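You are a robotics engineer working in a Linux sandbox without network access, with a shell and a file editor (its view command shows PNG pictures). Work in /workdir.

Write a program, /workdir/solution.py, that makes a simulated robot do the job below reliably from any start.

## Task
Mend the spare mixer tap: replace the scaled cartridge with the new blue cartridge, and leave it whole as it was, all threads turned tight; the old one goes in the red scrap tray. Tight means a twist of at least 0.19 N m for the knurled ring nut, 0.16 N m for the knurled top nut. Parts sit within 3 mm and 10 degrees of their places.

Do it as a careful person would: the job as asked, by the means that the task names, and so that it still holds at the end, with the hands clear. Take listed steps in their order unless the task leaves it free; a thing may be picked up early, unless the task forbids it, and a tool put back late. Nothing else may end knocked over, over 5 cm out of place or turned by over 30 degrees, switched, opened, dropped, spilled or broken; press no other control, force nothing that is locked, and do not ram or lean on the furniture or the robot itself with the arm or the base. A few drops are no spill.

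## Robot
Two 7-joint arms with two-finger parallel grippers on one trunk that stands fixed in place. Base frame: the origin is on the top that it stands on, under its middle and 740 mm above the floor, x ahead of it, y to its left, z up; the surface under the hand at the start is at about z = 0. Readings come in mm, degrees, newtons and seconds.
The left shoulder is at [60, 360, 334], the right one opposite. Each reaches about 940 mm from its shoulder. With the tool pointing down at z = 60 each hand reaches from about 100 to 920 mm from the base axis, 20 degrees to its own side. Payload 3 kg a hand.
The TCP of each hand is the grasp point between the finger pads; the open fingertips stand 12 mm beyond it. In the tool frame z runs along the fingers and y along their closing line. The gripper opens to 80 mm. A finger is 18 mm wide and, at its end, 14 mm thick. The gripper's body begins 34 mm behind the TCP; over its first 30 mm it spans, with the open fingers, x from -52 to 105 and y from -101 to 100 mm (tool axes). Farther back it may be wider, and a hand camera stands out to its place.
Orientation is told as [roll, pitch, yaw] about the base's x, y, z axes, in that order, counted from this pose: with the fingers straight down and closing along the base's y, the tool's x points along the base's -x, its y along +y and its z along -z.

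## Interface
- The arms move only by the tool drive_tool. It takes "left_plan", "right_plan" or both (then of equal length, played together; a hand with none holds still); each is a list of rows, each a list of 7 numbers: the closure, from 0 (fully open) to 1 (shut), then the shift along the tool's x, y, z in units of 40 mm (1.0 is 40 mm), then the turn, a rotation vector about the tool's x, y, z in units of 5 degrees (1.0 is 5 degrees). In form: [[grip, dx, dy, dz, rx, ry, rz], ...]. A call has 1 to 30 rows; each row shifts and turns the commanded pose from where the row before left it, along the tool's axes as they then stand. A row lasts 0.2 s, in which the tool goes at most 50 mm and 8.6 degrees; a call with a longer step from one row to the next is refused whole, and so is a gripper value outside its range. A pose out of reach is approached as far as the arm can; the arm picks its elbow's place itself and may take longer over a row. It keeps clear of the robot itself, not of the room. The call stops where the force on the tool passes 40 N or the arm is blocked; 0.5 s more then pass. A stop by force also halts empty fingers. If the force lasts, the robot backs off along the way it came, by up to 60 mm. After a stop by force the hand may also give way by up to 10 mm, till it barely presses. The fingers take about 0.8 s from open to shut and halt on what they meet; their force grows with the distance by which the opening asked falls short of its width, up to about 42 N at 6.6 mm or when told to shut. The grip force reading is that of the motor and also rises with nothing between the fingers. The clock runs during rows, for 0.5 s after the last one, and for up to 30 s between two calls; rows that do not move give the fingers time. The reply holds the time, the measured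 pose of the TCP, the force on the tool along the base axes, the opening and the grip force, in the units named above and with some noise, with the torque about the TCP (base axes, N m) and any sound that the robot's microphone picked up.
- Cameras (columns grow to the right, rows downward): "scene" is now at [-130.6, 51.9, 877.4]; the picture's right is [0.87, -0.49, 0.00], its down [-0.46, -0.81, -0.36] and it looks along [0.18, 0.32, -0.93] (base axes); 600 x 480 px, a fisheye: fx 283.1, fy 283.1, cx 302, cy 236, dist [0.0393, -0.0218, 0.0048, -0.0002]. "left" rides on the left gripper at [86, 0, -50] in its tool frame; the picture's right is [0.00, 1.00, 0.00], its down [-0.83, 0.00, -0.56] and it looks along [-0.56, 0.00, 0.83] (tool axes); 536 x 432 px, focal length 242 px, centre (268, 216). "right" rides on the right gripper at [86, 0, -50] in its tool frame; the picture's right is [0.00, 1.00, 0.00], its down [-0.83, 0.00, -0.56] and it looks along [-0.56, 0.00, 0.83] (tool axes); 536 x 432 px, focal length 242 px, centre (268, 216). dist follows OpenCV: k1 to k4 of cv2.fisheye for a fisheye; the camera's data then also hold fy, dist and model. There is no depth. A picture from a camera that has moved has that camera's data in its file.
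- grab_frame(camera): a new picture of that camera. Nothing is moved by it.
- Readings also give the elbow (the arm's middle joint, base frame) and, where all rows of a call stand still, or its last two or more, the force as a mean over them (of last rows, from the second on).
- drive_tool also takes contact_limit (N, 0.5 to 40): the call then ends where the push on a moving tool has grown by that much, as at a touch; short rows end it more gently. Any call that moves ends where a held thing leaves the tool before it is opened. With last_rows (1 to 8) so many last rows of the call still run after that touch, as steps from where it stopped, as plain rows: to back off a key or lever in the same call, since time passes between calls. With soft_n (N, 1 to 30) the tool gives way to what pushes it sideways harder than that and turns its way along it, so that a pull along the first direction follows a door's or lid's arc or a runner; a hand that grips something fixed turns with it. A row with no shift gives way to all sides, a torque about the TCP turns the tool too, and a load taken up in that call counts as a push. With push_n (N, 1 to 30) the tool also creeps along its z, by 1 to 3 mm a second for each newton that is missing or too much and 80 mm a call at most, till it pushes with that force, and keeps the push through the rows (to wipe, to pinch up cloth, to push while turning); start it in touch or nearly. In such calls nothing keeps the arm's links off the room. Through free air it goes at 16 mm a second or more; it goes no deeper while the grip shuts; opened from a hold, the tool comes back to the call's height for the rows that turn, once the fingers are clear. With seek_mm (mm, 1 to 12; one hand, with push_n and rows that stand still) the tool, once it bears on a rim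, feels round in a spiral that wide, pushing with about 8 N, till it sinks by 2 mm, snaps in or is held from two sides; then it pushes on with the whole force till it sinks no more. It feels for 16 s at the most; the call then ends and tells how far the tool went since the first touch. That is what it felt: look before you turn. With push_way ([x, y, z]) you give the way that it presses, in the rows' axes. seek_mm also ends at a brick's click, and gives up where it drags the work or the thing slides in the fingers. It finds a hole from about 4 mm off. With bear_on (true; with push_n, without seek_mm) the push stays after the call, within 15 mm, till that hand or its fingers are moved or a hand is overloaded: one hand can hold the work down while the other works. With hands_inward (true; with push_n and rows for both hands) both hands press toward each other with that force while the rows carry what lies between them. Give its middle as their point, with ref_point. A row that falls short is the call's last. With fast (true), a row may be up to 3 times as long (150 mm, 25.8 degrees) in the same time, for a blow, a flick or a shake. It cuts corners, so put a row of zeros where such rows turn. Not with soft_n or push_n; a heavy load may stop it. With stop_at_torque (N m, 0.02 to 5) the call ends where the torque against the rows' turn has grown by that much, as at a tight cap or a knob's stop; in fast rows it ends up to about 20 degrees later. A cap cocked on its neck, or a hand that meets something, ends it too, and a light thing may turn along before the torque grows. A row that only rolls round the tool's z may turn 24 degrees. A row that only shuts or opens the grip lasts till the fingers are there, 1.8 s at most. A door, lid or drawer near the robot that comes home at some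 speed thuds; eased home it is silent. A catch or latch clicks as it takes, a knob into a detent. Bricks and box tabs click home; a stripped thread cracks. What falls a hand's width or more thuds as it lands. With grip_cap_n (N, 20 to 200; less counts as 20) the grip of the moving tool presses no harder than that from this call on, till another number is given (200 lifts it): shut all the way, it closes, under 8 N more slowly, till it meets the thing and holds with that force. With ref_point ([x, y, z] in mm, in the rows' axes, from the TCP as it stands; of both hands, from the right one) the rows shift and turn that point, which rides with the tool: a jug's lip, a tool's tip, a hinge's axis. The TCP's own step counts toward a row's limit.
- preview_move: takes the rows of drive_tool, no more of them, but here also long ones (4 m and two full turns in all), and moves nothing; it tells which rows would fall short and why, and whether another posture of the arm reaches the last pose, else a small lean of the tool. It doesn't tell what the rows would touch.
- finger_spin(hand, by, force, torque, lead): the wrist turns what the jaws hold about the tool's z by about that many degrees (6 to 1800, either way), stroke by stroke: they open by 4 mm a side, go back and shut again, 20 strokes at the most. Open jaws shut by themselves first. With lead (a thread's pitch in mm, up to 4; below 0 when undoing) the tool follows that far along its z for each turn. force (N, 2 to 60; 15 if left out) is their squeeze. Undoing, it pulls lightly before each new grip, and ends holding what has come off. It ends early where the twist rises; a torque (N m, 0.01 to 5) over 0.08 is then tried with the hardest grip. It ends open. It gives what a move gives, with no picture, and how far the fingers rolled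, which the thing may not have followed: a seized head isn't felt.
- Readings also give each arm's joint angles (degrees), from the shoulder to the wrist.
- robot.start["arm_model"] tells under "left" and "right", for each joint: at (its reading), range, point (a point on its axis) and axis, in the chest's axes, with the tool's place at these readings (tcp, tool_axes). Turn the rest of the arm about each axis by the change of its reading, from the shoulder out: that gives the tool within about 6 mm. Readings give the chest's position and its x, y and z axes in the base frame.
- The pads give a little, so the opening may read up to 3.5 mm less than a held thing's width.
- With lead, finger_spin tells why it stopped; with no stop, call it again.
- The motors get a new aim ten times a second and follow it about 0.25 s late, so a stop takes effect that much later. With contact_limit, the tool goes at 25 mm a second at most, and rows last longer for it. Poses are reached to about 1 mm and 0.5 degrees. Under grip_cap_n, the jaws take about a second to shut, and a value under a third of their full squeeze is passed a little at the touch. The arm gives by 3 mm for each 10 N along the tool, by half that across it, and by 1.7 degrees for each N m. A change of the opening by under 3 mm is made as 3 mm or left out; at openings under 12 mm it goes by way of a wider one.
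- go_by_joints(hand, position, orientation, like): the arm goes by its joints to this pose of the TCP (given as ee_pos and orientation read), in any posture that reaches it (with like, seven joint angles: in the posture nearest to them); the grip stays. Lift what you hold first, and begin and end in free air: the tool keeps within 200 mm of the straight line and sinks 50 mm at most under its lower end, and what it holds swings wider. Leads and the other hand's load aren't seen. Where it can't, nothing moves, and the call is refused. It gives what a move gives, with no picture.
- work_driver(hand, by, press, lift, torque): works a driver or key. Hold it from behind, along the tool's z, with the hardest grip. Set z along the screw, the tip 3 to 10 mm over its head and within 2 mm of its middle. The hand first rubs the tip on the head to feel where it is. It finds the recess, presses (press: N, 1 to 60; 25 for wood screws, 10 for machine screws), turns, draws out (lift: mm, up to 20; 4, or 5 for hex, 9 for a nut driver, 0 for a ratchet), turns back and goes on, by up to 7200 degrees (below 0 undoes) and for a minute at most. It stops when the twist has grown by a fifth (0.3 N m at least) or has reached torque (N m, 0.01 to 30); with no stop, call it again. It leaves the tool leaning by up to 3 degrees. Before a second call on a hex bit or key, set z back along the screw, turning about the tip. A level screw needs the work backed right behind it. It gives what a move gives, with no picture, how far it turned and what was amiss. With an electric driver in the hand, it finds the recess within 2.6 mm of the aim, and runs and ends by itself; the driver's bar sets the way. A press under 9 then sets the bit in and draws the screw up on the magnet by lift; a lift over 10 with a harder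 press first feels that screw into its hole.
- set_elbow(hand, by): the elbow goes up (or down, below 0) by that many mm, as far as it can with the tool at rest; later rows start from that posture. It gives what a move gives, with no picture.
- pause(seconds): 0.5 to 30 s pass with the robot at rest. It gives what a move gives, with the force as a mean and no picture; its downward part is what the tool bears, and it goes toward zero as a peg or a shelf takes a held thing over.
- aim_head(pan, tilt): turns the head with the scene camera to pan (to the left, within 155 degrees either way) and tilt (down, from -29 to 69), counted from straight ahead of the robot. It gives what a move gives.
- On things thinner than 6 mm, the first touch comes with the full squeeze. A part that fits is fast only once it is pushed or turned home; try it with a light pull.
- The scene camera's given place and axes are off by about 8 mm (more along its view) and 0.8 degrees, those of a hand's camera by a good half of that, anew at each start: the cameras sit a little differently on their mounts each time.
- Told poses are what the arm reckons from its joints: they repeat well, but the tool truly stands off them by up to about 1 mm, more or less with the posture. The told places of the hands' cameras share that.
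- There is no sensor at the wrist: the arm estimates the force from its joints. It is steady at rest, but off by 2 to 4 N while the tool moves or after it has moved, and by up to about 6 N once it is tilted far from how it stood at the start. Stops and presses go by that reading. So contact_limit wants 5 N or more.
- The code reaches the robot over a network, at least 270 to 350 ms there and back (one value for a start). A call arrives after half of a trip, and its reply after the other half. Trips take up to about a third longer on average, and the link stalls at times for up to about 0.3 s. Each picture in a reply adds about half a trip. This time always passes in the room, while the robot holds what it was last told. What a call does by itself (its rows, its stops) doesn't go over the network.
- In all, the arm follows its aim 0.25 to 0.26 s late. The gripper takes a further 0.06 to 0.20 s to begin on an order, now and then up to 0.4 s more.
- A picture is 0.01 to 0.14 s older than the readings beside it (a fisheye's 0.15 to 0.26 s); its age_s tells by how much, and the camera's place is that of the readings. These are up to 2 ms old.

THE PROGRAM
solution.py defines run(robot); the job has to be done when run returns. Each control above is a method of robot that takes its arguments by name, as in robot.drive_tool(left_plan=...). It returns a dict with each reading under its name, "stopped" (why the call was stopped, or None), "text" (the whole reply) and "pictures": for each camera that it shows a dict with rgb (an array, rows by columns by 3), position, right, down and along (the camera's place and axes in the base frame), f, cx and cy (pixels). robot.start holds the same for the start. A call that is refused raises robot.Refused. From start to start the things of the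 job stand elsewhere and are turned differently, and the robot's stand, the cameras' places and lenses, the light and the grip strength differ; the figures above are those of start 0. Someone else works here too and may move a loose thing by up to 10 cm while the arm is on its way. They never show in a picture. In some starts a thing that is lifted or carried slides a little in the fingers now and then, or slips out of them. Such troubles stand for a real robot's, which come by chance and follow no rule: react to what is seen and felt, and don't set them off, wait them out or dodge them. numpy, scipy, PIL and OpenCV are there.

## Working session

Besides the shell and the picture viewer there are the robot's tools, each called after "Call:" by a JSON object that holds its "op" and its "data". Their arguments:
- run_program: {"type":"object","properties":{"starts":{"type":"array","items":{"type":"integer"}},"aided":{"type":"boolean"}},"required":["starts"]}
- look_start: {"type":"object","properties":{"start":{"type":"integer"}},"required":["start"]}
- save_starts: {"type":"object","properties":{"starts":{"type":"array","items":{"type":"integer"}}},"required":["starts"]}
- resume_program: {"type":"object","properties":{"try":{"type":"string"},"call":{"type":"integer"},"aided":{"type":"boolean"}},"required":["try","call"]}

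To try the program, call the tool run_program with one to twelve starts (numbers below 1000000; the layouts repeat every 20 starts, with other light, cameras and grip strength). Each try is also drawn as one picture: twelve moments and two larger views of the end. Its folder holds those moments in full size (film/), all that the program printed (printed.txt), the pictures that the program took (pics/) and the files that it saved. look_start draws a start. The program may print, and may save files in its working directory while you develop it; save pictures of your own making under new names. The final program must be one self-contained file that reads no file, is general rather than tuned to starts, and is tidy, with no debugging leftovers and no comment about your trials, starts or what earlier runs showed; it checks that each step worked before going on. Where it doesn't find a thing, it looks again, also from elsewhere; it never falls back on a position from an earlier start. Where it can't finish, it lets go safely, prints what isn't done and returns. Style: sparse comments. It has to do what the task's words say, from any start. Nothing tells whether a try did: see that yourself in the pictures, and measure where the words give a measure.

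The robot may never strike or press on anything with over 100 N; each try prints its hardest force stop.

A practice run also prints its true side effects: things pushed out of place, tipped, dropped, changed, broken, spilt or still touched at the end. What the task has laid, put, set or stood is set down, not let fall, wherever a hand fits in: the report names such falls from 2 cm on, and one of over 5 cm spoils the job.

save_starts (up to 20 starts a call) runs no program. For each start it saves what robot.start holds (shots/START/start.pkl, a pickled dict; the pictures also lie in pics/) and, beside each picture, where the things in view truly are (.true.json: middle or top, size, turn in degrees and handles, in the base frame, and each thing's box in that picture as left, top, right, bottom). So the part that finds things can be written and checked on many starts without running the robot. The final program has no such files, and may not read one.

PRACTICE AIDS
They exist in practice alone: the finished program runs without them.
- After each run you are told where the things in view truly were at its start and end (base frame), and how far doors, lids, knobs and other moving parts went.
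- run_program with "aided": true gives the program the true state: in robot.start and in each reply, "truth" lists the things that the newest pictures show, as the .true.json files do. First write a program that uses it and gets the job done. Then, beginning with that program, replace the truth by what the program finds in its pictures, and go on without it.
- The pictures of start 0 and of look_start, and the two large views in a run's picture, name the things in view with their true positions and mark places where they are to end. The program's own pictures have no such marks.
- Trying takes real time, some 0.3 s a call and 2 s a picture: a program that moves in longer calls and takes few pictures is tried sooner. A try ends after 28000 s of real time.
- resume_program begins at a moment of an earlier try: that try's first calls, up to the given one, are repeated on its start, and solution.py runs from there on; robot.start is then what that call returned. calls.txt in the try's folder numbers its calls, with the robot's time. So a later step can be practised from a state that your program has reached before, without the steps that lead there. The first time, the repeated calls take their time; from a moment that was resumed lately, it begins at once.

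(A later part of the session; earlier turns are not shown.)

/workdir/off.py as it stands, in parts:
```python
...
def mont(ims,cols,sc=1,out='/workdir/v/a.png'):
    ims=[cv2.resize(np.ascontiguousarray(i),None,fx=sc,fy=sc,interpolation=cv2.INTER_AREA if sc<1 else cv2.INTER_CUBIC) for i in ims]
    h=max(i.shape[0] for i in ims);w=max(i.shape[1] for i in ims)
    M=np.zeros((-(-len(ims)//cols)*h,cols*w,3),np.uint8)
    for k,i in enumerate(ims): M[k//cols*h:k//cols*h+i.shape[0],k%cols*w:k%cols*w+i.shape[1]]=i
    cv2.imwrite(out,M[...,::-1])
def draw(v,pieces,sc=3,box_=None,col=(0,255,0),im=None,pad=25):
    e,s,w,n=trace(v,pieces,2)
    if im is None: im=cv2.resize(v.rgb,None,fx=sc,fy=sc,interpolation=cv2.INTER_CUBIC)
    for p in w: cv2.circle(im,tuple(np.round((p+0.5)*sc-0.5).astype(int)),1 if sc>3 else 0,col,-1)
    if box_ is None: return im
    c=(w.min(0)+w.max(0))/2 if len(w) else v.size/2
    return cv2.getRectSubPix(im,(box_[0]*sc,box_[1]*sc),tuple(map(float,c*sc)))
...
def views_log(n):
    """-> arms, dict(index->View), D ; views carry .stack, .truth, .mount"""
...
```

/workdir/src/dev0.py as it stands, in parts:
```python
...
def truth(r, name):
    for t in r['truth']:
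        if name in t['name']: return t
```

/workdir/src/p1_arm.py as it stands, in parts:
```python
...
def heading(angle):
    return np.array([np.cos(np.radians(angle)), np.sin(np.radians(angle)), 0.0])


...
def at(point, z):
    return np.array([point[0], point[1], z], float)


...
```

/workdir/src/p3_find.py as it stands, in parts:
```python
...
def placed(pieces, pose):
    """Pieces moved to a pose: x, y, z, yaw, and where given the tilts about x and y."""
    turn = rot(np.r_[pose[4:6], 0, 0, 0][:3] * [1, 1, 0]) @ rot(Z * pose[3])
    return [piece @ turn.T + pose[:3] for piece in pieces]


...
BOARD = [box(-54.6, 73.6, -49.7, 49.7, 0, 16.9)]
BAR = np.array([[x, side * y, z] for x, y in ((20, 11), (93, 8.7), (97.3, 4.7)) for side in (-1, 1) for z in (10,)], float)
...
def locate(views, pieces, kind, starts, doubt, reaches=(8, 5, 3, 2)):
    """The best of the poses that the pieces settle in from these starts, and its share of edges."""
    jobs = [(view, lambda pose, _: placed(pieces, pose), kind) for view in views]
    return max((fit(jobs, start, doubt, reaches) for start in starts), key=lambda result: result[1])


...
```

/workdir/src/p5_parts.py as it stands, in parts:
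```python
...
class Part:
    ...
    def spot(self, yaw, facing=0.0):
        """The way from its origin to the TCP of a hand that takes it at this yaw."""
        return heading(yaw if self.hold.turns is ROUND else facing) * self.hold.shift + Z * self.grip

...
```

```bash
cd /workdir && cat src/p6_job.py
```

```text
class Workplace:
    """The two arms and what is known of the bench: looking round, and travelling over it."""

    PARKED = [-140, 15, 0, 110, 0, 55, 0]

    def __init__(self, robot):
        self.robot = robot
        self.left, self.right = self.arms = [Arm(robot, "left"), Arm(robot, "right")]
        self.left.pair = self.right.pair = self.arms
        self.worker, self.bumps = self.right, 0
        self.bench = Bench()
        self.nut = Part("top nut", [(12, 0), (11.6, 12.6)], 15, 3.3, round_holds(14, 23.3), 143, 137.4, 133, 0)
        self.lever = Part("lever", [(18.5, 0), (18.6, 14.3), (17.3, 16.3)], 16.3, 5, LEVER_HOLDS, 143, 117, 117, 16, [np.r_[BAR, BAR - Z * 6]])
        self.dome = Part("dome", [(25.7, 0), (25, 20.3), (13.8, 27)], 27, 24, round_holds(22, 50.5), 107, 90.3, 89, 30)
        self.ring = Part("ring nut", [(23.2, 0), (23, 15), (13.3, 15.3)], 15, 20, round_holds(14.5, 45.7), 104, 97, 92, 37)
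        self.old, self.new = cartridge("old cartridge"), cartridge("new cartridge")

    def station(self, arm, azimuth, radius=430, z=400):
        """Two pictures, side by side, from high over the bench."""
        arm.swing(at(arm.shoulder + heading(azimuth) * radius, z), azimuth, 25, 380)
        first = arm.look()
        arm.move(arm.aim_p + arm.aim_R[:, 1] * 35)
        return first, arm.look()

    def waiting(self, arm):
        """Where a hand waits, high over the bench, for the other one."""
        return at(arm.shoulder + (heading(20) * 470 if arm is self.right else heading(-25) * 380), 410)

    def park_left(self):
        self.left.swing(at(self.left.shoulder + heading(125) * 520, 380), 125, 0, 330)
        self.left.take_posture(self.PARKED)

    def use(self, arm):
        """Bring this arm out, with the other one out of its way."""
        left, right = self.arms
        if arm is left and self.worker is right:
            self.go(right, at(right.shoulder + heading(45) * 560, 380), 45)
            right.take_posture(right.posture(self.waiting(right), 20))
            left.take_posture(left.posture(at(left.shoulder + heading(125) * 520, 380), 125))
        elif arm is right and self.worker is left:
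            self.park_left()
        self.worker = arm
        return arm

    def seek(self, views, find, name):
        """What find makes of the views; till it finds its thing, more are taken from elsewhere."""
        left, right = self.arms
        others = [(right, 52, 540), (right, 25, 540), (left, 20, 380), (left, -25, 380), (left, 55, 380)]
        while (found := find()) is None:
            if not others:
                raise Failed(f"the {name} was not found")
            arm, azimuth, radius = others.pop(0)
            views.append(self.station(self.use(arm), azimuth, radius, 380)[0])
        return found

    def survey(self):
        """Find the tap, the tray and the new cartridge, and map all else that stands on the bench."""
        left, right = self.arms
        pairs = [self.station(right, 10)] + [self.station(left, azimuth) for azimuth in (-40, 0, 35, 70)]
        self.park_left()
        pairs += [self.station(right, azimuth) for azimuth in (38, 66)]
        views = [first for first, _ in pairs]
        for arm in self.arms:
            calibrate(arm, views)

        def tap():
            rough, score = spot(views, "wood", 15, 58, 35, at([330, 100], 0), 300)
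            note("wood", score)
            if score < 0.1:
                return None
            azimuth = bearing(rough - self.use(right).shoulder)
            right.swing(at(right.shoulder + heading(55) * 500, 300), azimuth - 85, 0, 300)
            for twist in (-175, -90, 0, 88):
                right.swing(at(rough, 230), azimuth - twist, 0, 230)
                views.append(right.look())
            pose = find_tap(views[-4:], rough)
            return None if pose is None else refine(self.arms, views, pose)

        def tray():
            rough, score = spot(views, "red", 10, 55, 35)
            pose, share = locate(views, TRAY, "red", [np.r_[rough, yaw] for yaw in (0, 45, 90, 135)], [10, 10, 0, 30], (10, 6, 3, 2))
            note("red", score, share)
            return pose if score > 0.25 and share > 0.12 else None

        def new():
            rough, score = spot(views, "blue", 25, 17, 22)
            note("blue", score)
            return locate(views, CARTRIDGE_TOP, "blue", [np.r_[rough, 0]], [8, 8, 0, 0], (6, 4, 2))[0] if score > 0.25 else None

        self.tap = self.seek(views, tap, "tap")
        self.axis, self.spout = at(self.tap, 0), self.tap[3]
        self.azimuth = bearing(self.axis - right.shoulder)
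        self.tray, self.new.pose = self.seek(views, tray, "tray"), self.seek(views, new, "new cartridge")
        for view in views:
            self.bench.carve(view)
        for pair in pairs:
            self.bench.measure(*pair)
        for name, pieces, pose in (("tap", TAP, self.tap), ("spout", SPOUT, self.tap), ("tray", TRAY_SHELL, self.tray),
                                   (self.new.name, self.new.pieces, self.new.pose)):
            self.bench.put(name, placed(pieces, pose))
        self.bench.conclude([arm.shoulder for arm in self.arms])
        self.chart_tap(self.nut)

    def chart_tap(self, top):
        """Map the tap with all its parts up to this one."""
        pieces = [drum(26, 0, 148), box(0, 100, -14, 14, 0, 130)] if top in (self.nut, self.lever) else [drum(26, 0, 143)]
        self.bench.put("spindle", placed(pieces, self.tap) if top else [])

    def floor(self, places):
        """The height of the board or the tray's floor at these places, else that of the bench."""
        board, tray = (self.bench.footprint(*placed(pieces, pose)) for pieces, pose in ((BOARD, self.tap), (TRAY, self.tray)))
        return np.maximum(17.0 * board, 4.0 * tray)[self.bench.cells(places)]

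    def by_spout(self, points, margin=0.0):
        """Which points lie under, in or over the spout."""
        local = (points - self.axis) @ rot(Z * self.spout)
        return (np.abs(local[..., 1]) < 10.5 + margin) & (local[..., 0] > 25) & (local[..., 0] < 144 + margin)

    def lack(self, arm, poses, margin):
        """How much higher the hand and its load must go to pass through these poses."""
        points = hand_points(arm.opening)
        if arm.load:
            points = np.r_[points, arm.load.carried()]
        points = np.concatenate([points @ R.T + p for p, R in poses])
        forearm = np.concatenate([arm.forearm(p, R) for p, R in poses])
        return max(0.0, 15 - self.bench.room(points, margin), 15 - self.bench.headroom(forearm), 85 - points[:, 2].min())

    def straighten(self, arm):
        """Bring an elbow that has strayed sideways back over the arm's line."""
        elbow = arm.chain(arm.q)[3][3] - arm.shoulder
        if abs(np.cross(heading(bearing(arm.p - arm.shoulder)), elbow)[2]) < 50 or arm.cramped(arm.p):
            return
        for _ in range(4):
            goal = arm.posture(arm.aim_p, arm.yaw, arm.lean, 0.1)
            if goal is None:
                return
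            lack = self.lack(arm, [arm.chain(q)[:2] for q in np.linspace(arm.q, goal, 15)], 25)
            if not lack:
                try:
                    return arm.take_posture(goal)
                except self.robot.Refused:
                    lack = 40
            arm.move(arm.aim_p + Z * min(lack + 20, 120))

    def course(self, arm, p, yaw, lean, variant=0):
        """Poses that lead to a goal over all that stands on the bench and clear of the robot, or None.

        A cramped arm that finds no way backs out first."""
        if arm.posture(p, yaw, lean, 0.25) is None:
            return None
        along, first = arm.route(p, yaw, lean), arm.route(p, yaw, lean, 0)
        routes = sorted([along, first], key=len) + [arm.route(p, yaw, lean, share) for share in (1, 0.5)]
        for poses in routes[variant:] + routes[:variant]:
            need = ndimage.maximum_filter1d([pose[0][2] + self.lack(arm, [pose], 20) for pose in poses], 3)
            heights = np.minimum(np.maximum.accumulate(need), np.maximum.accumulate(need[::-1])[::-1])
            poses = [(at(place, z), R) for (place, R), z in zip(poses, heights)] + [(p, tool(yaw, lean))]
            if arm.can(poses):
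                return poses
        if arm.cramped(arm.p) and self.make_room(arm):
            self.straighten(arm)
            return self.course(arm, p, yaw, lean, variant)
        return None

    def reaches(self, arm, p, yaw, lean=0.0):
        return arm.posture(p, yaw, lean) is not None and self.course(arm, p, yaw, lean) is not None

    def arrives(self, arm, p, yaw, lean, attempts=2):
        """Travel to a pose; false where the arm did not get there."""
        if gap(arm.aim_p, p) < 3 and abs(wrap(arm.yaw - yaw)) + abs(arm.lean - lean) < 3 and arm.move(p, yaw, lean):
            return True
        for attempt in range(attempts):
            self.straighten(arm)
            poses = self.course(arm, p, yaw, lean, attempt)
            if poses and arm.follow(poses[:-1]):
                self.straighten(arm)
                if arm.follow(poses[-1:]):
                    return True
            note("go", str(poses is None), _extra(arm.reply)[:150])
            if poses is None:
                self.make_room(arm)
                continue
            self.bumps += bool(arm.reply["stopped"])
            arm.retrace(poses)
            if self.bumps > 8:
                raise Failed("the arm keeps being stopped on its way")
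        return False

    def go(self, arm, p, yaw, lean=0.0):
        if not self.arrives(arm, p, yaw, lean, 4):
            raise Failed("the arm did not get where it was sent")

    def make_room(self, arm):
        """Go up and toward the middle of the arm's reach, as far as the robot's own body allows."""
        toward = unit(at(arm.shoulder + heading(45 if arm is self.right else 0) * 520 - arm.p, 0))
        for slant, (rise, way) in product((0, 15), ((30, 80), (0, 80), (0, 30), (40, 0))):
            p = arm.aim_p + Z * rise + toward * max(way, slant)
            z = p[2] + self.lack(arm, [(p, arm.aim_R)], 20)
            poses = [(at(place, z), arm.aim_R) for place in (arm.aim_p + toward * slant, p)]
            if arm.can(poses):
                return arm.follow(poses)
        return False

    def views_of(self, place, count=2, aside=0.0, levels=((150, 0), (200, 0), (170, 35), (240, 35), (300, 20))):
        """Pictures of a place from straight above it, or so far aside, each with the hand turned another way."""
        arm = self.worker
        if not arm.load:
            arm = self.use(self.right if gap(place, self.right.shoulder) < 790 else self.left)
            arm.open(80)
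        views, used = [], []
        azimuth = bearing(place[:3] - arm.shoulder)
        poses = []
        for more, (z, lean), twist in product((0, 100), levels, (0, -90, 80, -45, 40, -170, -130)):
            yaw, lean = azimuth - twist, arm.lean if arm.load else lean
            p = at(place[:3] - tool(yaw, lean) @ (View.PLACE - X * (aside + more)), z)
            sight = np.linspace(place[:3] + Z * 10, p + tool(yaw, lean) @ View.PLACE, 40)
            if not self.by_spout(sight[(sight[:, 2] > 45) & (sight[:, 2] < 82)], 8).any():
                poses.append((p, yaw, lean))
        for p, yaw, lean in sorted(poses, key=lambda pose: arm.cramped(pose[0]) > 40):
            if len(views) < count and all(abs(wrap(yaw - other)) > 35 for other in used):
                if not self.lack(arm, [(p, tool(yaw, lean))], 10) and self.reaches(arm, p, yaw, lean) and self.arrives(arm, p, yaw, lean):
                    views.append(arm.look())
                    used.append(yaw)
        return views


class Handler(Workplace):
    """Finding loose parts, picking them up and standing them down."""

    ROOMY, NARROW = (20, 15, 10, 5), (0, -5, -10)
    MEETING = np.array([485.0, 0.0, 440.0])

    def mark(self, part, pose):
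        part.pose = pose
        self.bench.put(part.name, [] if pose is None else placed(part.pieces, pose))

    def sightings(self, views, part, reach):
        """Poses within reach of its last one in which the views may show a part as it lies now, each with its score."""
        near, yaws = part.pose, np.arange(0, 360, 10) if part.pitch == 90 else part.pose[3:]
        grid, scores = likeness(views, part.flats, near, reach, yaws)
        taken = np.maximum(self.bench.under(grid, part.usual.width * 0.3, part.name, "spout") > self.floor(grid) + 3,
                           0.5 * self.by_spout(np.dstack([grid, grid[..., 0] * 0])))
        foreign = ndimage.minimum_filter(self.bench.seen, 5)[self.bench.cells(grid)] > 0
        score, found = scores.max(0) - 0.3 * taken - foreign, []
        peaks = np.argwhere(score == ndimage.maximum_filter(score, 15))
        for i, j in sorted(peaks, key=lambda peak: -score[tuple(peak)])[:4]:
            start = np.r_[grid[i, j], self.floor(grid[i, j]), yaws[scores[:, i, j].argmax()]]
            pose, share = locate(views, part.outline, None, [start], [3, 3, 0, 6 * (part.pitch == 90)], (6, 4, 2))
            blue, brass, spindle = (max(view.sample(colour(view, kind), view.project(placed([points], pose)[0])).mean() for view in views)
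                                    for kind, points in (("blue", part.skin), ("brass", part.skin), ("brass", part.spindle)))
            share += 0.3 * ramp(spindle, 0.1, 0.4) * (part in (self.old, self.new)) - 0.5 * ((brass > 0.33) != (part is self.ring))
            if (blue > 0.3) == (part is self.new):
                found.append((share + score[i, j], pose, part.pitch))
        return found

    def spy(self, views, part, reach=125, any_way=False):
        """The pose of a part within reach of where it was last, or None; with any_way it may have tipped over."""
        was, found = part.pitch, []
        for pitch in part.holds if any_way else [was]:
            part.lie(pitch)
            bias = 0.25 * (part is self.ring and pitch == 180) - 0.2 * (any_way and pitch == 90)
            found += [(score + bias + 0.15 * (gap(pose, part.pose) < 6) * (not any_way), pose, pitch)
                      for score, pose, pitch in self.sightings(views, part, reach)]
        found.sort(key=lambda entry: -entry[0])
        note("spy", part, views, found)
        for score, pose, pitch in found:
            if score < 0.65:
                break
            part.lie(pitch)
            if part is self.lever:
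                pose[3], share = bar_angle(views, pose, range(0, 360, 5))
                note("bar", part, views, pose, share)
                if any_way and share < 0.35:
                    continue
                if any_way:
                    part.lie(0 if dotted(views, pose) else 180)
            return pose
        return part.lie(was)

    def search(self, part):
        """Find a part from above: where it was last, and then round about and however it may lie; gives the views."""
        views, last = [], part.pose
        for shift in [None] * (not part.fallen) + [[0, 0], [0, 130], [0, -130], [120, 0], [-120, 0]]:
< truncated lines 285-726 >
...+ arm.rows([(at(self.axis, z), tool(arm.yaw))]) + arm.roll(twist - self.twist())
        arm.settle(at(self.axis, z), tool(self.azimuth - twist), rows)
        if not self.shut(arm, part, force):
            raise Failed(f"the {part.name} was missed")

    def unscrew(self, part, strokes):
        """Undo a nut; from so many strokes on, try with a light pull whether it has come off."""
        pitch, z = (1.0, 147.3 + max(part.raised, 0)) if part is self.nut else (1.5, 110.8)
        advance = pitch * self.STROKE / 360
        arm = self.over_tap(part.width + 12, self.TIGHT_END)
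        for stroke in range(1, 12):
            self.regrip(part, z, self.TIGHT_END)
            arm.drive(arm.roll(-self.STROKE, -advance) + arm.still(2))
            if stroke >= strokes:
                before = arm.p[2]
                arm.drive(arm.rows([(arm.aim_p + Z * 3, arm.aim_R)]) + arm.still(3))
                if arm.p[2] - before > 2.0 and not arm.feel(arm.aim_p + Z * 14, 4, 10):
                    return self.hold(arm, part, np.r_[arm.p - Z * part.grip, 0])
            z = min(z + advance, part.rest + part.grip) if part is self.nut else z
        raise Failed(f"the {part.name} does not come off")

    def lever_angle(self):
        """The bearing of the lever, seen from straight above the tap."""
        self.over_tap(80)
        views = self.views_of(self.axis, 3 if self.lever.fallen else 2, 0, ((235, 0), (280, 0)))
        angles = self.spout + (np.arange(0, 360, 4) if self.lever.fallen else np.arange(-12, 13, 3))
        angle, share = bar_angle(views, at(self.axis, self.lever.seat + self.lever.raised - 2), angles)
        note("bar", self.lever, None, np.r_[0, 0, 0, angle], share)
        return angle if share > 0.3 else self.spout

    def lift_off(self, part):
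        """Take hold of a part that lies loose or is pushed onto the tap, and draw it up."""
        arm, yaw, lean = self.use(self.right), self.azimuth - self.TIGHT_END, 0
        facing = self.spout + 90 if part is not self.lever else self.lever_angle() if part.fallen else self.spout
        self.mark(part, np.r_[at(self.axis, part.seat + part.raised), facing])
        if part is self.lever:
            yaw = next(yaw for yaw in facing + np.array([0, 180]) if arm.posture(at(self.axis, 150), yaw) is not None)
        elif part is not self.dome:
            self.chart_tap(None)
            arm, yaw, lean = (self.choose_grasp(part) or (arm, yaw, lean))[:3]
        self.go(self.use(arm), at(self.axis, 175 + part.raised), yaw, lean)
        arm.open(part.width + 14)
        if not self.seize(part, Grasp(arm, yaw, lean)):
            raise Failed(f"the {part.name} was missed")

    def clear_tap(self, arm, part):
        self.chart_tap({self.nut: self.lever, self.lever: self.dome, self.dome: self.ring, self.ring: self.new}.get(part))
        arm.move(at(arm.aim_p, part.grip + (118 if part in (self.old, self.new) else 158)))
        if arm is self.right and abs(arm.lean) < 1 and self.twist() < -100:
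            arm.drive(arm.roll(-40 - self.twist()))

    def fell_on_tap(self, part):
        """After a drop: true where the part is on the tap, else it is looked for."""
        note("dropped", part, self.worker)
        self.worker.move(at(self.worker.aim_p, max(self.worker.aim_p[2], 120)))
        if not part.pitch and gap(part.pose, self.axis) < 130 and self.standing(part) is not None:
            self.chart_tap(part)
            return True
        with suppress(Failed):
            self.search(part)
        return False

    def remove(self, part, strokes=0):
        """Take a part off the tap and stand it on the bench."""
        for _ in range(4):
            try:
                if part in (self.nut, self.ring):
                    self.unscrew(part, strokes)
                else:
                    self.lift_off(part)
                self.clear_tap(self.worker, part)
                return self.lay_aside(self.worker, part, self.places.pop(part, None))
            except Dropped:
                strokes = 1
                if not self.fell_on_tap(part):
                    return
        raise Failed(f"the {part.name} keeps slipping")

    def find_tray(self, views):
        """Correct the tray's pose by new pictures; true where it has stayed in its place."""
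        rough, score = spot(views, "red", 10, 55, 35, self.tray, 130)
        starts = [self.tray] + [np.r_[rough, yaw] for yaw in (0, 45, 90, 135)]
        pose, share = locate(views, TRAY, "red", starts, [10, 10, 0, 30], (10, 6, 3, 2))
        note("tray", views, pose, self.tray, score, share)
        stayed = gap(pose, self.tray) < 10
        if share > 0.15:
            self.tray = pose
            self.bench.put("tray", placed(TRAY_SHELL, pose))
        return stayed and share > 0.15

    def bin_old(self, arm):
        old = self.old
        for _ in range(4):
            for p, yaw in islice(self.goals(arm, old, 0, arm.lean), 80):
                if self.reaches(arm, p, yaw, arm.lean) and self.arrives(arm, p + Z * 80, yaw, arm.lean):
                    break
            else:
                self.lay_aside(arm, old)
                arm = self.take(old)
                continue
            if self.find_tray([arm.look()]) and self.set_down(arm, old, p, yaw):
                return
            self.find_tray(self.views_of(self.tray))
        raise Failed("the old cartridge could not be put in the tray")

    def scrap(self, inside=True):
        """Draw the old cartridge out, or take it from where it lies, and set it down in the tray."""
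        for _ in range(4):
            try:
                if inside:
                    self.lift_off(self.old)
                    self.clear_tap(self.worker, self.old)
                else:
                    self.take(self.old)
                return self.bin_old(self.worker)
            except Dropped:
                inside = self.fell_on_tap(self.old)
        raise Failed("the old cartridge keeps slipping")

    def empty_tap(self):
        """Scrap the old cartridge; where it has fallen out of reach, it is left till the bench is clearer."""
        try:
            self.scrap()
        except Failed:
            if self.worker.load or self.standing(self.old) is not None:
                raise

    def check_tray(self):
        """See that the old cartridge is in the tray."""
        self.find_tray(self.search(self.old))
        if self.floor(self.old.pose[:3]) != 4:
            self.scrap(False)

    def lower(self, arm, part):
        """Lower the held part till it touches; gives how high above its rest it is then."""
        arm.feel(at(arm.aim_p, part.rest + part.hang - 3.5), 2, 7)
        note("lower", part, arm)
        return arm.p[2] - part.hang - part.rest

    def fit_on(self, arm, part):
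        """Put the held part on the tap and let go; false, with the part still held, where it does not go on."""
        turn, lean = arm.yaw - bearing(arm.aim_R @ part.turn[:, 0]), arm.lean
        for p, yaw in self.goals(arm, part, turn, lean):
            above = at(self.axis, 155) - tool(yaw, lean) @ part.offset
            if self.reaches(arm, p, yaw, lean) and self.arrives(arm, above + Z * 3, yaw, lean):
                break
        else:
            return False
        start = above - Z * 42 * (part is self.new)
        if arm.feel(start, 5, 9):
            arm.move(above + Z * 3)
            return False
        arm.settle(start, tool(yaw, lean))
        note("carry", part, arm)
        height, limit = self.lower(arm, part), 9 if part is self.lever else part.entry - part.rest - 3
        for _ in range(3):
            if height < 2 or part is self.new and height < 22:
                break
            arm.push(arm.still(2), 8, seek_mm=5)
            note("seek", part, arm)
            if part in (self.nut, self.ring) and "held from two sides" in arm.reply["text"]:
                # It is on its thread, though it may have slid in the fingers.
                limit = part.entry - part.rest + 2
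            arm.move(arm.aim_p + Z)
            height, before = self.lower(arm, part), height
            if before - height < 1.5:
                break
        for twiddle in (4, -4, 8, -8) if part is self.lever else ():
            if 9 < height < 22:
                arm.move(arm.aim_p + Z * 2, yaw + twiddle)
                height = self.lower(arm, part)
        if height > limit and not arm.feel(arm.aim_p + Z * 8, 2, 12):
            arm.move(above + Z * 3)
            return False
        part.pose = np.r_[at(self.axis, part.rest + height), arm.yaw - turn]
        arm.open(part.width + 12)
        arm.move(at(arm.aim_p, 175))
        return True

    def seat_cartridge(self):
        """Turn the cartridge, where its lug lies on the tap's rim, till it drops into the slot."""
        new = self.new
        for attempt in range(4):
            height = self.standing(new)
            if height is None or height < 3:
                return height is not None
            new.pose = np.r_[at(self.axis, new.seat + height), new.pose[3]]
            if attempt:
                new.pose[3] = lug_angle(self.views_of(self.axis), new.pose)
            turn = wrap(self.spout + 90 - new.pose[3])
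            arm = self.over_tap(new.width + 12, turn / 2 - 40)
            self.regrip(new, new.pose[2] + new.grip, turn / 2 - 40)
            for twiddle in (0, 11, -11, 22, -22, 33, -33):
                arm.move(at(self.axis, new.pose[2] + new.grip + 2.5))
                arm.drive(arm.roll(twiddle - turn / 2 - 40 - self.twist()))
                if self.lower(arm, new) < 5:
                    break
            arm.open(new.width + 12)
        return False

    def resists(self, twist):
        """Turn on slowly, three times; true where the nut stops the hand with this twist more often than not."""
        arm = self.right
        stops = [not arm.drive(arm.roll(33, 0, 3), stop_at_torque=twist) for _ in range(3)]
        note("torque", str(stops), self.twist())
        return sum(stops) >= 2

    def screw(self, part):
        """Run a nut down briskly, then slowly till it proves tight in two grips running."""
        pitch, strokes, angle, lowest, force, need = (1.0, 5, 264, 147.3, 200, 0.16) if part is self.nut else (1.5, 4, 240, 111.8, 28, 0.19)
        arm, z, proofs = self.over_tap(part.width + 12), part.rest + part.grip, 0
        for stroke in range(strokes):
            self.regrip(part, z, self.LOOSE_END, force)
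            if stroke == 0:
                arm.move(arm.aim_p - Z * 1.5)
            arm.drive(arm.roll(angle, pitch * angle / 360) + arm.still(2))
            z = max(z - pitch * angle / 360, lowest)
        for _ in range(7):
            self.regrip(part, lowest, self.LOOSE_END, force)
            watch = {"stop_at_torque": 0.35} if part is self.ring else {}
            arm.drive(arm.roll(160, 0.3 * pitch, 6 if watch else 10), **watch)
            proofs = proofs + 1 if self.resists(need + 0.08) else 0
            if proofs == 2:
                break
        arm.open(part.width + 12)
        return proofs == 2

    def make_fast(self, part):
        """Bring a part that lies on the tap home, and feel whether it is."""
        if part is self.new:
            return self.seat_cartridge()
        if part in (self.nut, self.ring) and not self.screw(part):
            return False
        height = self.standing(part, 28 if part is self.dome else 7)
        return height is not None and height < 2 and not (part is self.lever and part.fallen)

    def centre_lever(self):
        """Turn the lever, which the tightening drags along within its play, back over the spout."""
        lever, arm = self.lever, self.right
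        for _ in range(2):
            off = wrap(self.lever_angle() - self.spout)
            if abs(off) < 1.7:
                return
            yaw = next(yaw for yaw in self.spout + np.array([0, 180]) if arm.posture(at(self.axis, 150), yaw) is not None)
            self.go(arm, at(self.axis, 175), yaw)
            arm.open(lever.width + 14)
            arm.settle(at(self.axis, lever.seat + lever.grip + 1), tool(yaw))
            if self.shut(arm, lever, 20):
                arm.drive(arm.roll(off, 0, 0.7) + arm.still(2), stop_at_torque=0.4)
            arm.open(lever.width + 14)

    def rescue(self):
        """See to the parts that have been dropped, while the tap is low and leaves most room."""
        for part in (self.ring, self.dome, self.lever, self.nut):
            if part.grasp is None:
                try:
                    self.ready(part)
                except Failed:
                    if self.worker.load:
                        raise

    def install(self, part):
        for _ in range(5):
            try:
                arm = self.take(part)
                if not self.fit_on(arm, part):
                    self.lay_aside(arm, part)
                    continue
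            except Dropped:
                if not self.fell_on_tap(part):
                    continue
            self.chart_tap(part)
            if self.make_fast(part):
                part.fallen = False
                return self.mark(part, None)
            self.remove(part, 1)
        raise Failed(f"the {part.name} did not go on")

    def steps(self):
        yield "finding the things of the job", self.survey
        yield "choosing places for the parts", self.share_out
        yield "feeling the tap", self.feel_tap
        for part, strokes in ((self.nut, 5), (self.lever, 0), (self.dome, 0), (self.ring, 4)):
            yield f"taking off the {part.name}", partial(self.remove, part, strokes)
        yield "taking out the old cartridge", self.empty_tap
        yield "standing dropped parts up", self.rescue
        for part in (self.new, self.ring, self.dome, self.lever, self.nut):
            yield f"fitting the {part.name}", partial(self.install, part)
        yield "setting the lever straight", self.centre_lever
        yield "seeing the old cartridge into the tray", self.check_tray

    def withdraw(self):
        """Set down what is still held, and lift the open hand clear."""
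        arm = self.worker
        if arm.load:
            with suppress(Failed, self.robot.Refused):
                self.lay_aside(arm, arm.load)
        with suppress(Failed, self.robot.Refused):
            if arm.load:
                arm.feel(at(arm.aim_p, 5), 3, 7)
        with suppress(Failed, self.robot.Refused):
            arm.open(min(arm.opening + 12, 80))
            arm.move(at(arm.aim_p, max(arm.aim_p[2], 220)))


def run(robot):
    mender = Mender(robot)
    steps = list(mender.steps())
    try:
        while steps:
            steps[0][1]()
            steps.pop(0)
        print("The tap is mended.")
    except (Failed, robot.Refused) as trouble:
        print(f"Stopped: {trouble}. Not done:", "; ".join(name for name, _ in steps))
    finally:
        mender.withdraw()
```

```bash
cd /workdir && sed -n 280,730p src/p6_job.py
```

```text
    def search(self, part):
        """Find a part from above: where it was last, and then round about and however it may lie; gives the views."""
        views, last = [], part.pose
        for shift in [None] * (not part.fallen) + [[0, 0], [0, 130], [0, -130], [120, 0], [-120, 0]]:
            if shift is None:
                views = close = self.views_of(last)
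                pose = self.spy(close, part) if close else None
            else:
                part.fallen, part.pose = True, last
                views += self.views_of(last[:3] + at(shift, 0), 1, 0, ((230, 30), (280, 20), (230, 0)))
                pose = self.spy(views, part, 180 + 60 * any(shift), True) if views else None
            if pose is not None and (part.fallen or gap(pose, last) > 30):
                self.mark(part, pose)
                close = self.views_of(pose, 2, 45 * part.fallen)
                views += close
                pose = self.spy(close or views, part, 25, part.fallen)
                if pose is not None and part.fallen and not part.pitch:
                    part.pose, close = pose, self.views_of(pose) or views
                    pose = self.spy(close, part, 10)
            if pose is not None:
                if part is self.new and not part.pitch:
                    pose[3] = lug_angle(close or views, pose)
                    note("lug", part, close, pose, 0)
                if part.fallen or gap(pose, last) > 4:
                    part.grasp, part.hidden = None, False
                part.sure, part.fallen = True, False
                self.mark(part, pose)
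                return close or views
        self.mark(part, None)
        part.pose = last
        raise Failed(f"the {part.name} was not found")

    def ways_out(self, part, yaw):
        """How far a part has to be drawn toward this bearing, or away from it, before it can be lifted past the spout."""
        points = placed([part.points], part.pose)[0]
        if not self.by_spout(points[points[:, 2] < 47]).any():
            return [0]
        ways = []
        for backs in (np.arange(0, 130, 5), -np.arange(0, 130, 5)):
            path = points + np.outer(backs, heading(yaw))[:, None]
            overlaps = (self.bench.under(path, 0, part.name, "spout") > part.pose[2] + 4).sum(1)
            free = ~self.by_spout(path, 6).any(1) & (np.maximum.accumulate(overlaps) <= overlaps[0])
            ways += list(backs[free][:5:4])
        return ways

    def has_room(self, hand, way, part, margin):
        """Whether the hand, its points given at the grasp, can come down a way back from there and go in level."""
        bench, least = self.bench, 5 if margin > 0 else 1
        if bench.room(hand + way, margin, part.name) <= least or hand[FINGERS:, 2].min() < 4:
            return False
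        low = (hand[:, 2] < 41) & (np.arange(len(hand)) < FINGERS)
        path = hand + np.linspace(0 * way, way, int(np.linalg.norm(way) / 10), False)[:, None]
        return all(min(bench.room(points[~low], margin, part.name), bench.room(points[low], margin, part.name, "spout")) > least
                   for points in path)

    def grasps(self, arm, part, spots, leans=(0,), margins=ROOMY):
        """The grasps in which the open hand has room, at spots (place, yaw, way back); each with its worth, the best first."""
        options, play = [], 16 if margins[0] > 0 else 8
        for p, yaw, back in spots:
            if any(tried.arm is arm and abs(wrap(yaw - tried.yaw)) < 25 for tried in part.shunned):
                continue
            points, way = hand_points(part.gape(yaw, play)), heading(yaw) * back
            skew = abs(wrap(yaw - part.pose[3], 180)) if part.hold.skewed and part.pose is not None else 0
            for lean in leans:
                hand = points @ tool(yaw, lean).T + p
                margin = next((margin for margin in margins if self.has_room(hand, way, part, margin)), None)
                if margin is None or self.bench.headroom(arm.forearm(p + way, tool(yaw, lean))) <= 5:
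                    continue
                if arm.posture(p, yaw, lean) is not None and arm.posture(p + way + Z * 60, yaw, lean, 0.5) is not None:
                    effort = 0.5 * abs(lean) + 0.3 * skew + 0.1 * abs(back) + 0.02 * abs(wrap(yaw - bearing(p - arm.shoulder)))
                    options.append((margin - effort, Grasp(arm, yaw, lean, back, play)))
        return sorted(options, key=lambda option: -option[0])

    def goals(self, arm, part, turn, lean):
        """Poses of the tool, turned and leant so against a part, that put it where it belongs; the best first."""
        if part is self.old:
            spots = sorted(([x, y, 0] for x in (-26, -13, 0, 13, 26) for y in (-16, 0, 16)), key=np.linalg.norm)
            points = part.carried()
            for margin in (20, 10, 5):
                for p in spots @ rot(Z * self.tray[3]).T + at(self.tray, 4 + part.grip):
                    yaws = [yaw for yaw in self.tray[3] + np.arange(0, 360, 22.5)
                            if self.bench.under(points @ tool(yaw, lean).T + p, 5, part.name).max() <= 4]
                    for _, grasp in self.grasps(arm, part, product([p], yaws, [0]), [lean], [margin])[:6]:
                        yield p, grasp.yaw
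            return
        p = at(self.axis, part.rest + part.grip)
        yaws = {self.lever: [self.spout + turn], self.nut: [], self.ring: []}.get(part, [self.spout + 90 + turn])
        if part is not self.lever:
            yaws += [bearing(p - arm.shoulder) - twist for twist in (92, 2, -45, 45, -90, 135, -135, 180)]
        for yaw in yaws:
            if arm.posture(p, yaw, lean) is not None:
                yield p, yaw

    def serves(self, arm, part, turn, lean):
        """Whether a grasp will do for what comes next."""
        part.held(turn, lean)
        if part.hold is not part.usual:
            return True
        if part.pitch:
            return self.meeting(arm, part) is not None
        return next(self.goals(arm, part, turn, lean), None) is not None

    def choose_grasp(self, part, margins=ROOMY):
        """A grasp with which a part can be taken and brought on, or None."""
        facing = part.pose[3]
        spots = [(part.target(yaw), yaw, back) for yaw in facing + np.add.outer([0, 180], part.hold.turns).ravel()
                 for back in self.ways_out(part, yaw)]
        leans = [0, 15, -15, 30, -30, 42, -42] + [48] * (margins is self.NARROW or any(back for _, _, back in spots))
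        for arm in (self.right, self.left):
            options = self.grasps(arm, part, spots, leans, margins)
            if part is self.new and not part.pitch:
                keyed = lambda grasp: arm.posture(at(self.axis, 120), self.spout + 90 + grasp.yaw - facing, grasp.lean) is not None
                options.sort(key=lambda option: -option[0] - 7 * keyed(option[1]))
            if part.grasp and part.grasp.arm is arm and part.hold is part.usual:
                options = self.grasps(arm, part, [(part.target(part.grasp.yaw), part.grasp.yaw, 0)], [part.grasp.lean], (5, 0)) + options
            serving = {}
            for _, grasp in options[:80]:
                _, yaw, lean, back, _ = grasp
                key = (lean, 0 if part.hold.turns is ROUND else yaw)
                if key not in serving:
                    serving[key] = self.serves(arm, part, yaw - facing, lean)
                if serving[key] and self.reaches(self.use(arm), part.target(yaw) + heading(yaw) * back, yaw, lean):
                    return grasp
        return None

    def shut(self, arm, part, force=200):
        before = arm.opening
        arm.drive(arm.jaws(0), grip_cap_n=force)
        return part.width - 2.5 < arm.opening < (before - 5 if part.hold.skewed else part.width + 2.5)

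    def hold(self, arm, part, pose):
        """Note that the arm holds the part that stood in this pose."""
        if part.hold.skewed:
            facing = pose[3] + wrap(arm.yaw - pose[3], 180)
            pose = np.r_[at(arm.p - part.spot(arm.yaw, facing), pose[2]), facing]
        part.offset, part.turn = arm.R.T @ (pose[:3] - arm.p) * [1, 0, 1], arm.R.T @ rot(Z * pose[3])
        arm.load, part.hang, part.raised, part.shunned = part, arm.p[2] - pose[2], 0.0, []
        part.sure = part.fallen = part.hidden = False
        self.mark(part, None)
        note("hold", part, arm)

    def seize(self, part, grasp):
        """Come down on a part, take hold and lift it a little; false where that did not work."""
        arm, yaw, lean, back, play = grasp
        tips = 12 * np.cos(np.radians(lean)) + 9 * np.sin(np.radians(abs(lean)))
        p, way = part.target(yaw) + Z * max(tips + 2 - part.grip, 0), heading(yaw) * back
        pose, above = part.pose, arm.aim_p
        if arm.feel(p + way + Z * 3, 5, 9) or back and arm.feel(p + Z * 3, 4, 9):
            part.shunned.append(grasp)
        else:
            arm.settle(p, tool(yaw, lean))
            if self.shut(arm, part):
                self.hold(arm, part, pose)
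                if not any(arm.feel(goal, 5, 25) for goal in [p + Z * 4, p + way + Z * 4] * bool(back) + [p + way + Z * 25]):
                    return True
                arm.move(at(arm.aim_p, p[2]))
                part.shunned.append(grasp)
                self.mark(part, pose)
            arm.open(min(max(arm.opening, part.width) + play, 80))
        arm.move(at(above, arm.aim_p[2]))
        arm.move(above)
        return False

    def pick(self, part, grasp):
        """Go over a part, see that it is still there, and take it; false where it is not."""
        arm, yaw, lean, back, play = grasp
        self.use(arm).open(part.gape(yaw, play))
        if not self.arrives(arm, part.target(yaw) + heading(yaw) * back + Z * 60, yaw, lean):
            part.shunned.append(grasp)
            return False
        seen = self.spy([arm.look()], part, 15)
        if seen is not None:
            off, turned = gap(seen, part.pose), abs(wrap(seen[3] - part.pose[3]))
            if off > 6 or part is not self.nut and not part.pitch and (off > 2 or turned > 4 or not part.grasp):
                self.mark(part, seen)
            there = off < 6 and turned < 8
        else:
            # The hand's own view may be blocked: trust a part that was found unmoved after the last such miss.
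            there, part.hidden = part.hidden, True
        if there and self.seize(part, grasp):
            return True
        part.sure = False
        return False

    def draw_out(self, part, margins):
        """Move a hemmed-in part to a free place by one of its spare holds; false where there is no way."""
        try:
            for part.hold in part.holds[part.pitch][1:]:
                grasp = self.choose_grasp(part, margins)
                if grasp:
                    part.held(grasp.yaw - part.pose[3], grasp.lean)
                    place = self.free_place(grasp.arm, part, grasp.lean)
                    note("draw_out", part.name, str((part.hold[:3], margins, grasp[1:], place)))
                    if place:
                        if self.pick(part, grasp):
                            self.lay_aside(grasp.arm, part, place)
                            part.tried.append(place[0])
                        part.sure, part.grasp = False, None
                        return True
            return False
        finally:
            if not self.worker.load:
                part.hold = part.usual

    def meeting(self, giver, part):
        """How the other hand can take a part, held as it fell, from its top side, or None.

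        Gives that hand's turn and lean against the part, its pose in the giver's axes, and the postures they start from."""
        taker, hold = self.arms[giver is self.left], part.holds[0][0]
        upright = part.turn @ part.axes
        spot = part.carried(part.foot + part.axes @ Z * (hold.grip + 1.5))
        square = bearing(upright.T @ Y) - 90 * (part.hold.turns is not ROUND)
        giving, taking = hand_points(part.width + 16), hand_points(hold.width + 16)
        for lean, turn, tilt in product((0, 15, -15, 30, -30, 42, -42), (square, square + 180), (30, 55, 5)):
            R = upright @ tool(turn, lean)
            points = np.array([taking @ R.T + spot - R[:, 2] * way for way in (0, 20, 40)])
            apart = np.linalg.norm(points[:, :, None] - giving, axis=3)
            apart[:, :FINGERS, :FINGERS] = np.inf
            if apart.min() < 13:
                continue
            across = unit(Z - R[:, 2])
            between = unit(np.cross(np.cross(across, Z + R[:, 2] + X * 0.01), across))
            way, down = unit(taker.shoulder - giver.shoulder), rot(Y * -tilt) @ -Z
            frame = np.array([way, down, np.cross(way, down)]).T @ [across, between, np.cross(across, between)]
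            postures = [arm.solve(self.MEETING - axes[:, 2] * back, axes, -30 * np.sign(arm.shoulder[1]), 0, 0.6)
                        for back in (110, 0) for arm, axes in ((giver, frame), (taker, frame @ R))]
            if all(q is not None for q in postures):
                return turn, lean, spot, R, postures[:2]
        return None

    def turn_over(self, giver, part):
        """Stand up a part that is held as it fell, by passing it to the other hand."""
        plan = self.meeting(giver, part)
        if plan is None:
            return self.lay_aside(giver, part)
        turn, lean, spot, R, postures = plan
        taker, hold = self.arms[giver is self.left], part.holds[0][0]
        leans, reached = {giver: giver.lean, taker: lean}, []
        note("plan", part.name, part.pitch, giver.side, giver.lean, turn, lean, postures[0], postures[1])
        self.use(self.left).swing(self.waiting(self.left), -25, 0, 380)
        taker.open(hold.width + 16)
        with suppress(Dropped):
            for arm, q in zip(leans, postures):
                arm.take_posture(q)
                reached.append((arm, arm.aim_p))
            giver.settle(giver.aim_p + giver.aim_R[:, 2] * 110, giver.aim_R)
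            p, R = giver.p + giver.R @ spot, giver.R @ R
            taker.settle(p - R[:, 2] * 50, R)
            if taker.thrust(50, 5, contact_limit=9):
                taker.settle(p, R)
                taker.drive(taker.jaws(0), grip_cap_n=200)
                note("handover", taker.opening, giver.opening, taker.force, giver.force)
                if abs(taker.opening - hold.width) < 3:
                    giver.open(min(giver.opening + 16, 80))
                    part.lie(0)
                    part.held(turn, lean)
                    taker.load = part
                else:
                    taker.open(min(max(taker.opening, hold.width) + 16, 80))
        for arm, p in sorted(reached, key=lambda entry: bool(entry[0].load)):
            with suppress(Dropped):
                arm.follow([(p, arm.aim_R)])
        for arm in self.arms:
            p = self.waiting(arm)
            postures = (arm.posture(p, bearing(p - arm.shoulder) + twist, leans[arm] * bool(arm.load), 0.25) for twist in (0, 90, -90, 180))
            with suppress(Dropped):
                arm.take_posture(next(q for q in postures if q is not None))
        for arm in self.arms:
            if arm.load:
                self.lay_aside(self.use(arm), part)
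        part.sure, part.fallen = False, True

    def ready(self, part):
        """Find a part, stand it up and bring it into the open as far as needed; gives the grasp to take it with."""
        for _ in range(12):
            if not part.sure or part is self.nut:
                self.search(part)
            for margins in (self.ROOMY, self.NARROW):
                grasp = self.choose_grasp(part, margins)
                note("choice", part.name, part.pitch, margins, str(grasp and grasp[1:]))
                if grasp or self.draw_out(part, margins):
                    break
            else:
                break
            if grasp and not part.pitch:
                return grasp
            if grasp and self.pick(part, grasp):
                self.turn_over(grasp.arm, part)
        raise Failed(f"the {part.name} lies where it cannot be taken")

    def take(self, part):
        """Pick a part up from the bench, upright; gives the arm that holds it."""
        for _ in range(8):
            grasp = self.ready(part)
            if self.pick(part, grasp):
                return grasp.arm
        raise Failed(f"the {part.name} could not be picked up")

    def hazard(self, part):
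        """For each cell, how much of the free bench round it lies too near the mast, the left arm's foot or the spout for a grasp."""
        bench = self.bench
        mast, foot = (np.linalg.norm(bench.xy - place[:2], axis=2) for place in (0 * X, self.left.shoulder))
        free = bench.heights(part.width / 2, part.name, "spout") == 0
        tight = (np.abs(mast - 80) < 22) | free & ((foot < 150) | self.by_spout(np.dstack([bench.xy, 0 * mast]), 20))
        bad, total = (cv2.filter2D(mask.astype(np.float32), -1, disc(100 / bench.CELL)) for mask in (tight, tight | free))
        return bad / (total + 0.01)

    def free_place(self, arm, part, lean):
        """The tool's place and yaw that put a part on a free place near the tap, with room for its usual hold, or None."""
        bench, fingers, usual = self.bench, hand_points(part.width + 16), part.usual
        touch, low = (-(points @ tool(0, lean).T)[:, 2].min() for points in (part.carried(), fingers))
        if low > touch + 10:
            return None
        if part.hold is not usual:
            turn = bearing(part.turn[1]) - 90
            turn -= wrap(turn, 180) * (usual.turns is not ROUND)
            fingers = np.r_[fingers, part.carried(hand_points(usual.width + 16) @ tool(turn).T + [usual.shift, 0, usual.grip])]
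        free = bench.heights(part.width / 2 + 5, part.name)[::2, ::2] == 0
        places = np.c_[bench.xy[::2, ::2][free], np.full(free.sum(), max(touch, low + 1.5))]
        away, right, left = (np.linalg.norm((places - point)[:, :2], axis=1) for point in (self.axis, self.right.shoulder, self.left.shoulder))
        cost = away + 9 * np.maximum(np.abs(right - 580) - 150, 0) + 700 * self.hazard(part)[::2, ::2][free]
        cost += (3 * np.maximum(215 - left, 0) if arm is self.right else 9 * np.maximum(300 - left, 0)) + arm.cramped(places) ** 2 / 13
        cost += sum(400 * (np.linalg.norm(places - place, axis=1) < 50) for place in part.tried)
        cost[(places[:, 0] > 570) | (away > 520) | (right < 300)] = np.inf
        order = np.argsort(cost)[:1200]
        places, cost = places[order], cost[order]
        yaws = np.arange(0, 360, 15)
        costs = np.full((len(yaws), len(places)), np.inf)
        for row, yaw in zip(costs, yaws):
            R = tool(yaw, lean)
            hand, foot = places[:, None] + fingers @ R.T, places[:, None] + part.carried() @ R.T
            clear = bench.headroom(arm.forearm(places, R)) > 20
            for margin in (8, 15, 25):
                bare = bench.under(foot, min(margin + 4, 18), part.name).max(1) == 0
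                fits = clear & bare & (bench.room(hand, margin, part.name) > 5)
                row[fits] = cost[fits] - 3 * margin
        for _ in range(400):
            row, column = np.unravel_index(costs.argmin(), costs.shape)
            if not np.isfinite(costs[row, column]):
                break
            p, yaw = places[column], yaws[row]
            if self.reaches(arm, p, yaw, lean):
                return p, yaw
            costs[np.ix_(np.abs(wrap(yaws - yaw)) < 20, np.linalg.norm(places - p, axis=1) < 22)] = np.inf
        return None

    def parking(self, arm, part, lean):
        place = self.free_place(arm, part, lean)
        if place is None:
            raise Failed(f"there is no room for the {part.name}")
        return place

    def share_out(self):
        """Choose a place on the bench for each part that comes off, the largest first."""
        self.bench.put("scrap", placed([drum(20, 0, 78)], self.tray))
        self.places = {}
        for part in (self.lever, self.dome, self.ring, self.nut):
            p, yaw = self.places[part] = self.parking(self.right, part, 0)
            fingers = box(-10, 10, -part.width / 2 - 22, part.width / 2 + 22, 0, 1)
            self.bench.put(f"place of {part.name}", placed(part.pieces + [fingers], np.r_[at(p, 0), yaw]))
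        self.bench.put("scrap", [])

    def set_down(self, arm, part, p, yaw):
        """Lower the held part till it stands at p, and let go; false where something else was in the way."""
        above, slack = arm.aim_p, 25 if part.hold.skewed else 16 if part is self.lever else 10
        note("carry", part, arm)
        if arm.feel(p + Z * slack, 5, 9) or not arm.feel(p - Z * 7, 1.5):
            arm.move(above)
            return False
        note("down", part, arm, p)
        self.mark(part, np.r_[at(arm.p + arm.R @ part.offset, self.floor(p)), bearing(arm.R @ part.turn[:, 0])])
        arm.open(min(max(arm.opening + 8, part.width + 14), 80))
        part.grasp = Grasp(arm, yaw, arm.lean)
        arm.move(p + Z * 60)
        seen = self.spy([arm.look()], part, 15)
        part.sure = seen is not None and gap(seen, part.pose) < 6
        return True

    def lay_aside(self, arm, part, place=None):
        """Stand the held part on the bench: at the place given where that is still free, else at another."""
        self.bench.put(f"place of {part.name}", [])
        for attempt in range(3):
            if attempt or not place or self.bench.under(place[0], part.width / 2 + 4) > 0 or not self.grasps(arm, part, [(*place, 0)], [arm.lean]):
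                place = self.parking(arm, part, arm.lean)
            p, yaw = place
            if self.arrives(arm, p + Z * 60, yaw, arm.lean) and self.set_down(arm, part, p, yaw):
                return part.sure or self.search(part)
            self.bench.put(f"in the way of {part.name} {attempt}", [drum(40, 0, 80) + at(p, 0)])
        raise Failed(f"the {part.name} could not be set down")


class Mender(Handler):
    """The work at the tap. A hand's twist is its turn from the line of its arm; it grows as a nut is tightened."""

    STROKE, TIGHT_END, LOOSE_END = 264.0, 92.0, -172.0

    def over_tap(self, opening, twist=None, height=175):
        arm = self.use(self.right)
        if gap(arm.aim_p, self.axis) > 5 or abs(arm.lean) > 1:
            self.go(arm, at(self.axis, height), self.azimuth - (self.TIGHT_END if twist is None else twist))
        else:
            arm.move(at(self.axis, max(height, arm.aim_p[2])))
        arm.drive(arm.jaws(opening) + (arm.roll(twist - self.twist()) if twist is not None else []))
        return arm

    def twist(self):
        return wrap(self.azimuth - self.right.yaw + 40) - 40

    def standing(self, part, press=7):
        """How high above its seat the fingertips feel a part on the tap, or None where it is not there."""
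        arm = self.over_tap(part.probe, height=200 if part in (self.old, self.new) else 175)
        home = part.seat + part.height + 12 + self.level
        if not arm.feel(at(self.axis, home + 6), 5, 9):
            arm.feel(at(self.axis, home - 4), 1.2, 7)
        if arm.p[2] < home - 2.5:
            arm.move(at(self.axis, 175))
            return None
        if press > 7:
            arm.feel(at(self.axis, home - 14), 1.5, press)
            note("press", part, arm)
        part.raised = arm.p[2] - home
        note("standing", part.name, part.raised)
        arm.move(at(self.axis, max(175, arm.p[2] + 15)))
        return part.raised

    def feel_tap(self):
        """Find the tap's axis by gripping the top nut from two sides, and its height by touching it."""
        nut, self.level = self.nut, 0.0
        arm = self.over_tap(nut.width + 14, self.TIGHT_END - 90)
        for twist in (self.TIGHT_END - 90, self.TIGHT_END):
            arm.move(at(self.axis, 160))
            arm.move(arm.aim_p, self.azimuth - twist)
            arm.settle(at(self.axis, nut.seat + nut.grip + 0.5), tool(self.azimuth - twist))
            if not self.shut(arm, nut):
                raise Failed("the top nut was missed")
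            arm.drive(arm.still(4))
            across = arm.R[:, 1] * [1, 1, 0]
            self.axis = self.axis + across * (across @ (arm.p - self.axis))
            arm.open(nut.width + 14)
        self.level = self.standing(nut) or 0.0
        note("axis", self.axis - self.tap[:3])

    def regrip(self, part, z, twist, force=200):
        """Let go of a part on the tap, turn the hand to this twist and take hold again."""
        arm = self.right
        rows = arm.jaws(part.width + 12) + arm.rows([(at(self.axis, z), tool(arm.yaw))]) + arm.roll(twist - self.twist())
        arm.settle(at(self.axis, z), tool(self.azimuth - twist), rows)
        if not self.shut(arm, part, force):
            raise Failed(f"the {part.name} was missed")
```

```bash
cd /workdir && cat > t53.py <<'E'
from off import *
A,V,D=views_log('050_start1026')
print([(i,v.arm.side if hasattr(v.arm,'side') else '',v.stack[-40:]) for i,v in V.items()][:16])
vs=[V[i] for i in (34,37,40,43)]
for v in vs: v.arm.mount=v.mount
print(vs[0].mount)
allv=[v for i,v in V.items() if i<34]
rough,score=spot(allv,"wood",15,58,35,at([330,100],0),300)
print(rough,score)
print({k:v for k,v in vs[0].truth.items() if 'tap' in k or 'board' in k})
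starts = [np.r_[(rough - heading(yaw) * 9.5)[:2], 0, yaw] for yaw in range(0, 180, 20)]
pose, share = locate(vs, BOARD, "wood", starts, [15, 15, 0, 20], (16, 10, 6, 3))
other = np.r_[pose[:3] + heading(pose[3]) * 19, pose[3] + 180]
print(pose,share)
for start in (pose,other): print(locate(vs, [BAR + Z * 117], None, [start], [1.5, 1.5, 1.5, 5], (5, 3, 2)))
ims=[draw(v,placed(BOARD+[BAR+Z*117],pose),2,(330,260)) for v in vs]
mont(ims,2)
E
python3 t53.py
```

```text
[(2, 'right', 'survey/station/look'), (5, 'right', 'survey/station/look'), (8, 'left', 'survey/station/look'), (11, 'left', 'survey/station/look'), (14, 'left', 'survey/station/look'), (17, 'left', 'survey/station/look'), (20, 'left', 'survey/station/look'), (23, 'left', 'survey/station/look'), (26, 'left', 'survey/station/look'), (29, 'left', 'survey/station/look'), (34, 'right', 'survey/station/look'), (37, 'right', 'survey/station/look'), (40, 'right', 'survey/station/look'), (43, 'right', 'survey/station/look'), (47, 'right', 'survey/seek/tap/look'), (50, 'right', 'survey/seek/tap/look')]
[0. 0. 0. 0. 0. 0.]
[294.  48.   0.] 0.35151731967926025
{}
[289.7  52.4   0.   89.2] 0.39193493127822876
(array([290.1,  52.9,   0.3,  90.3]), 0.4762319028377533)
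(array([290.1,  71.4,  -0. , 271.9]), 0.17665155231952667)
```

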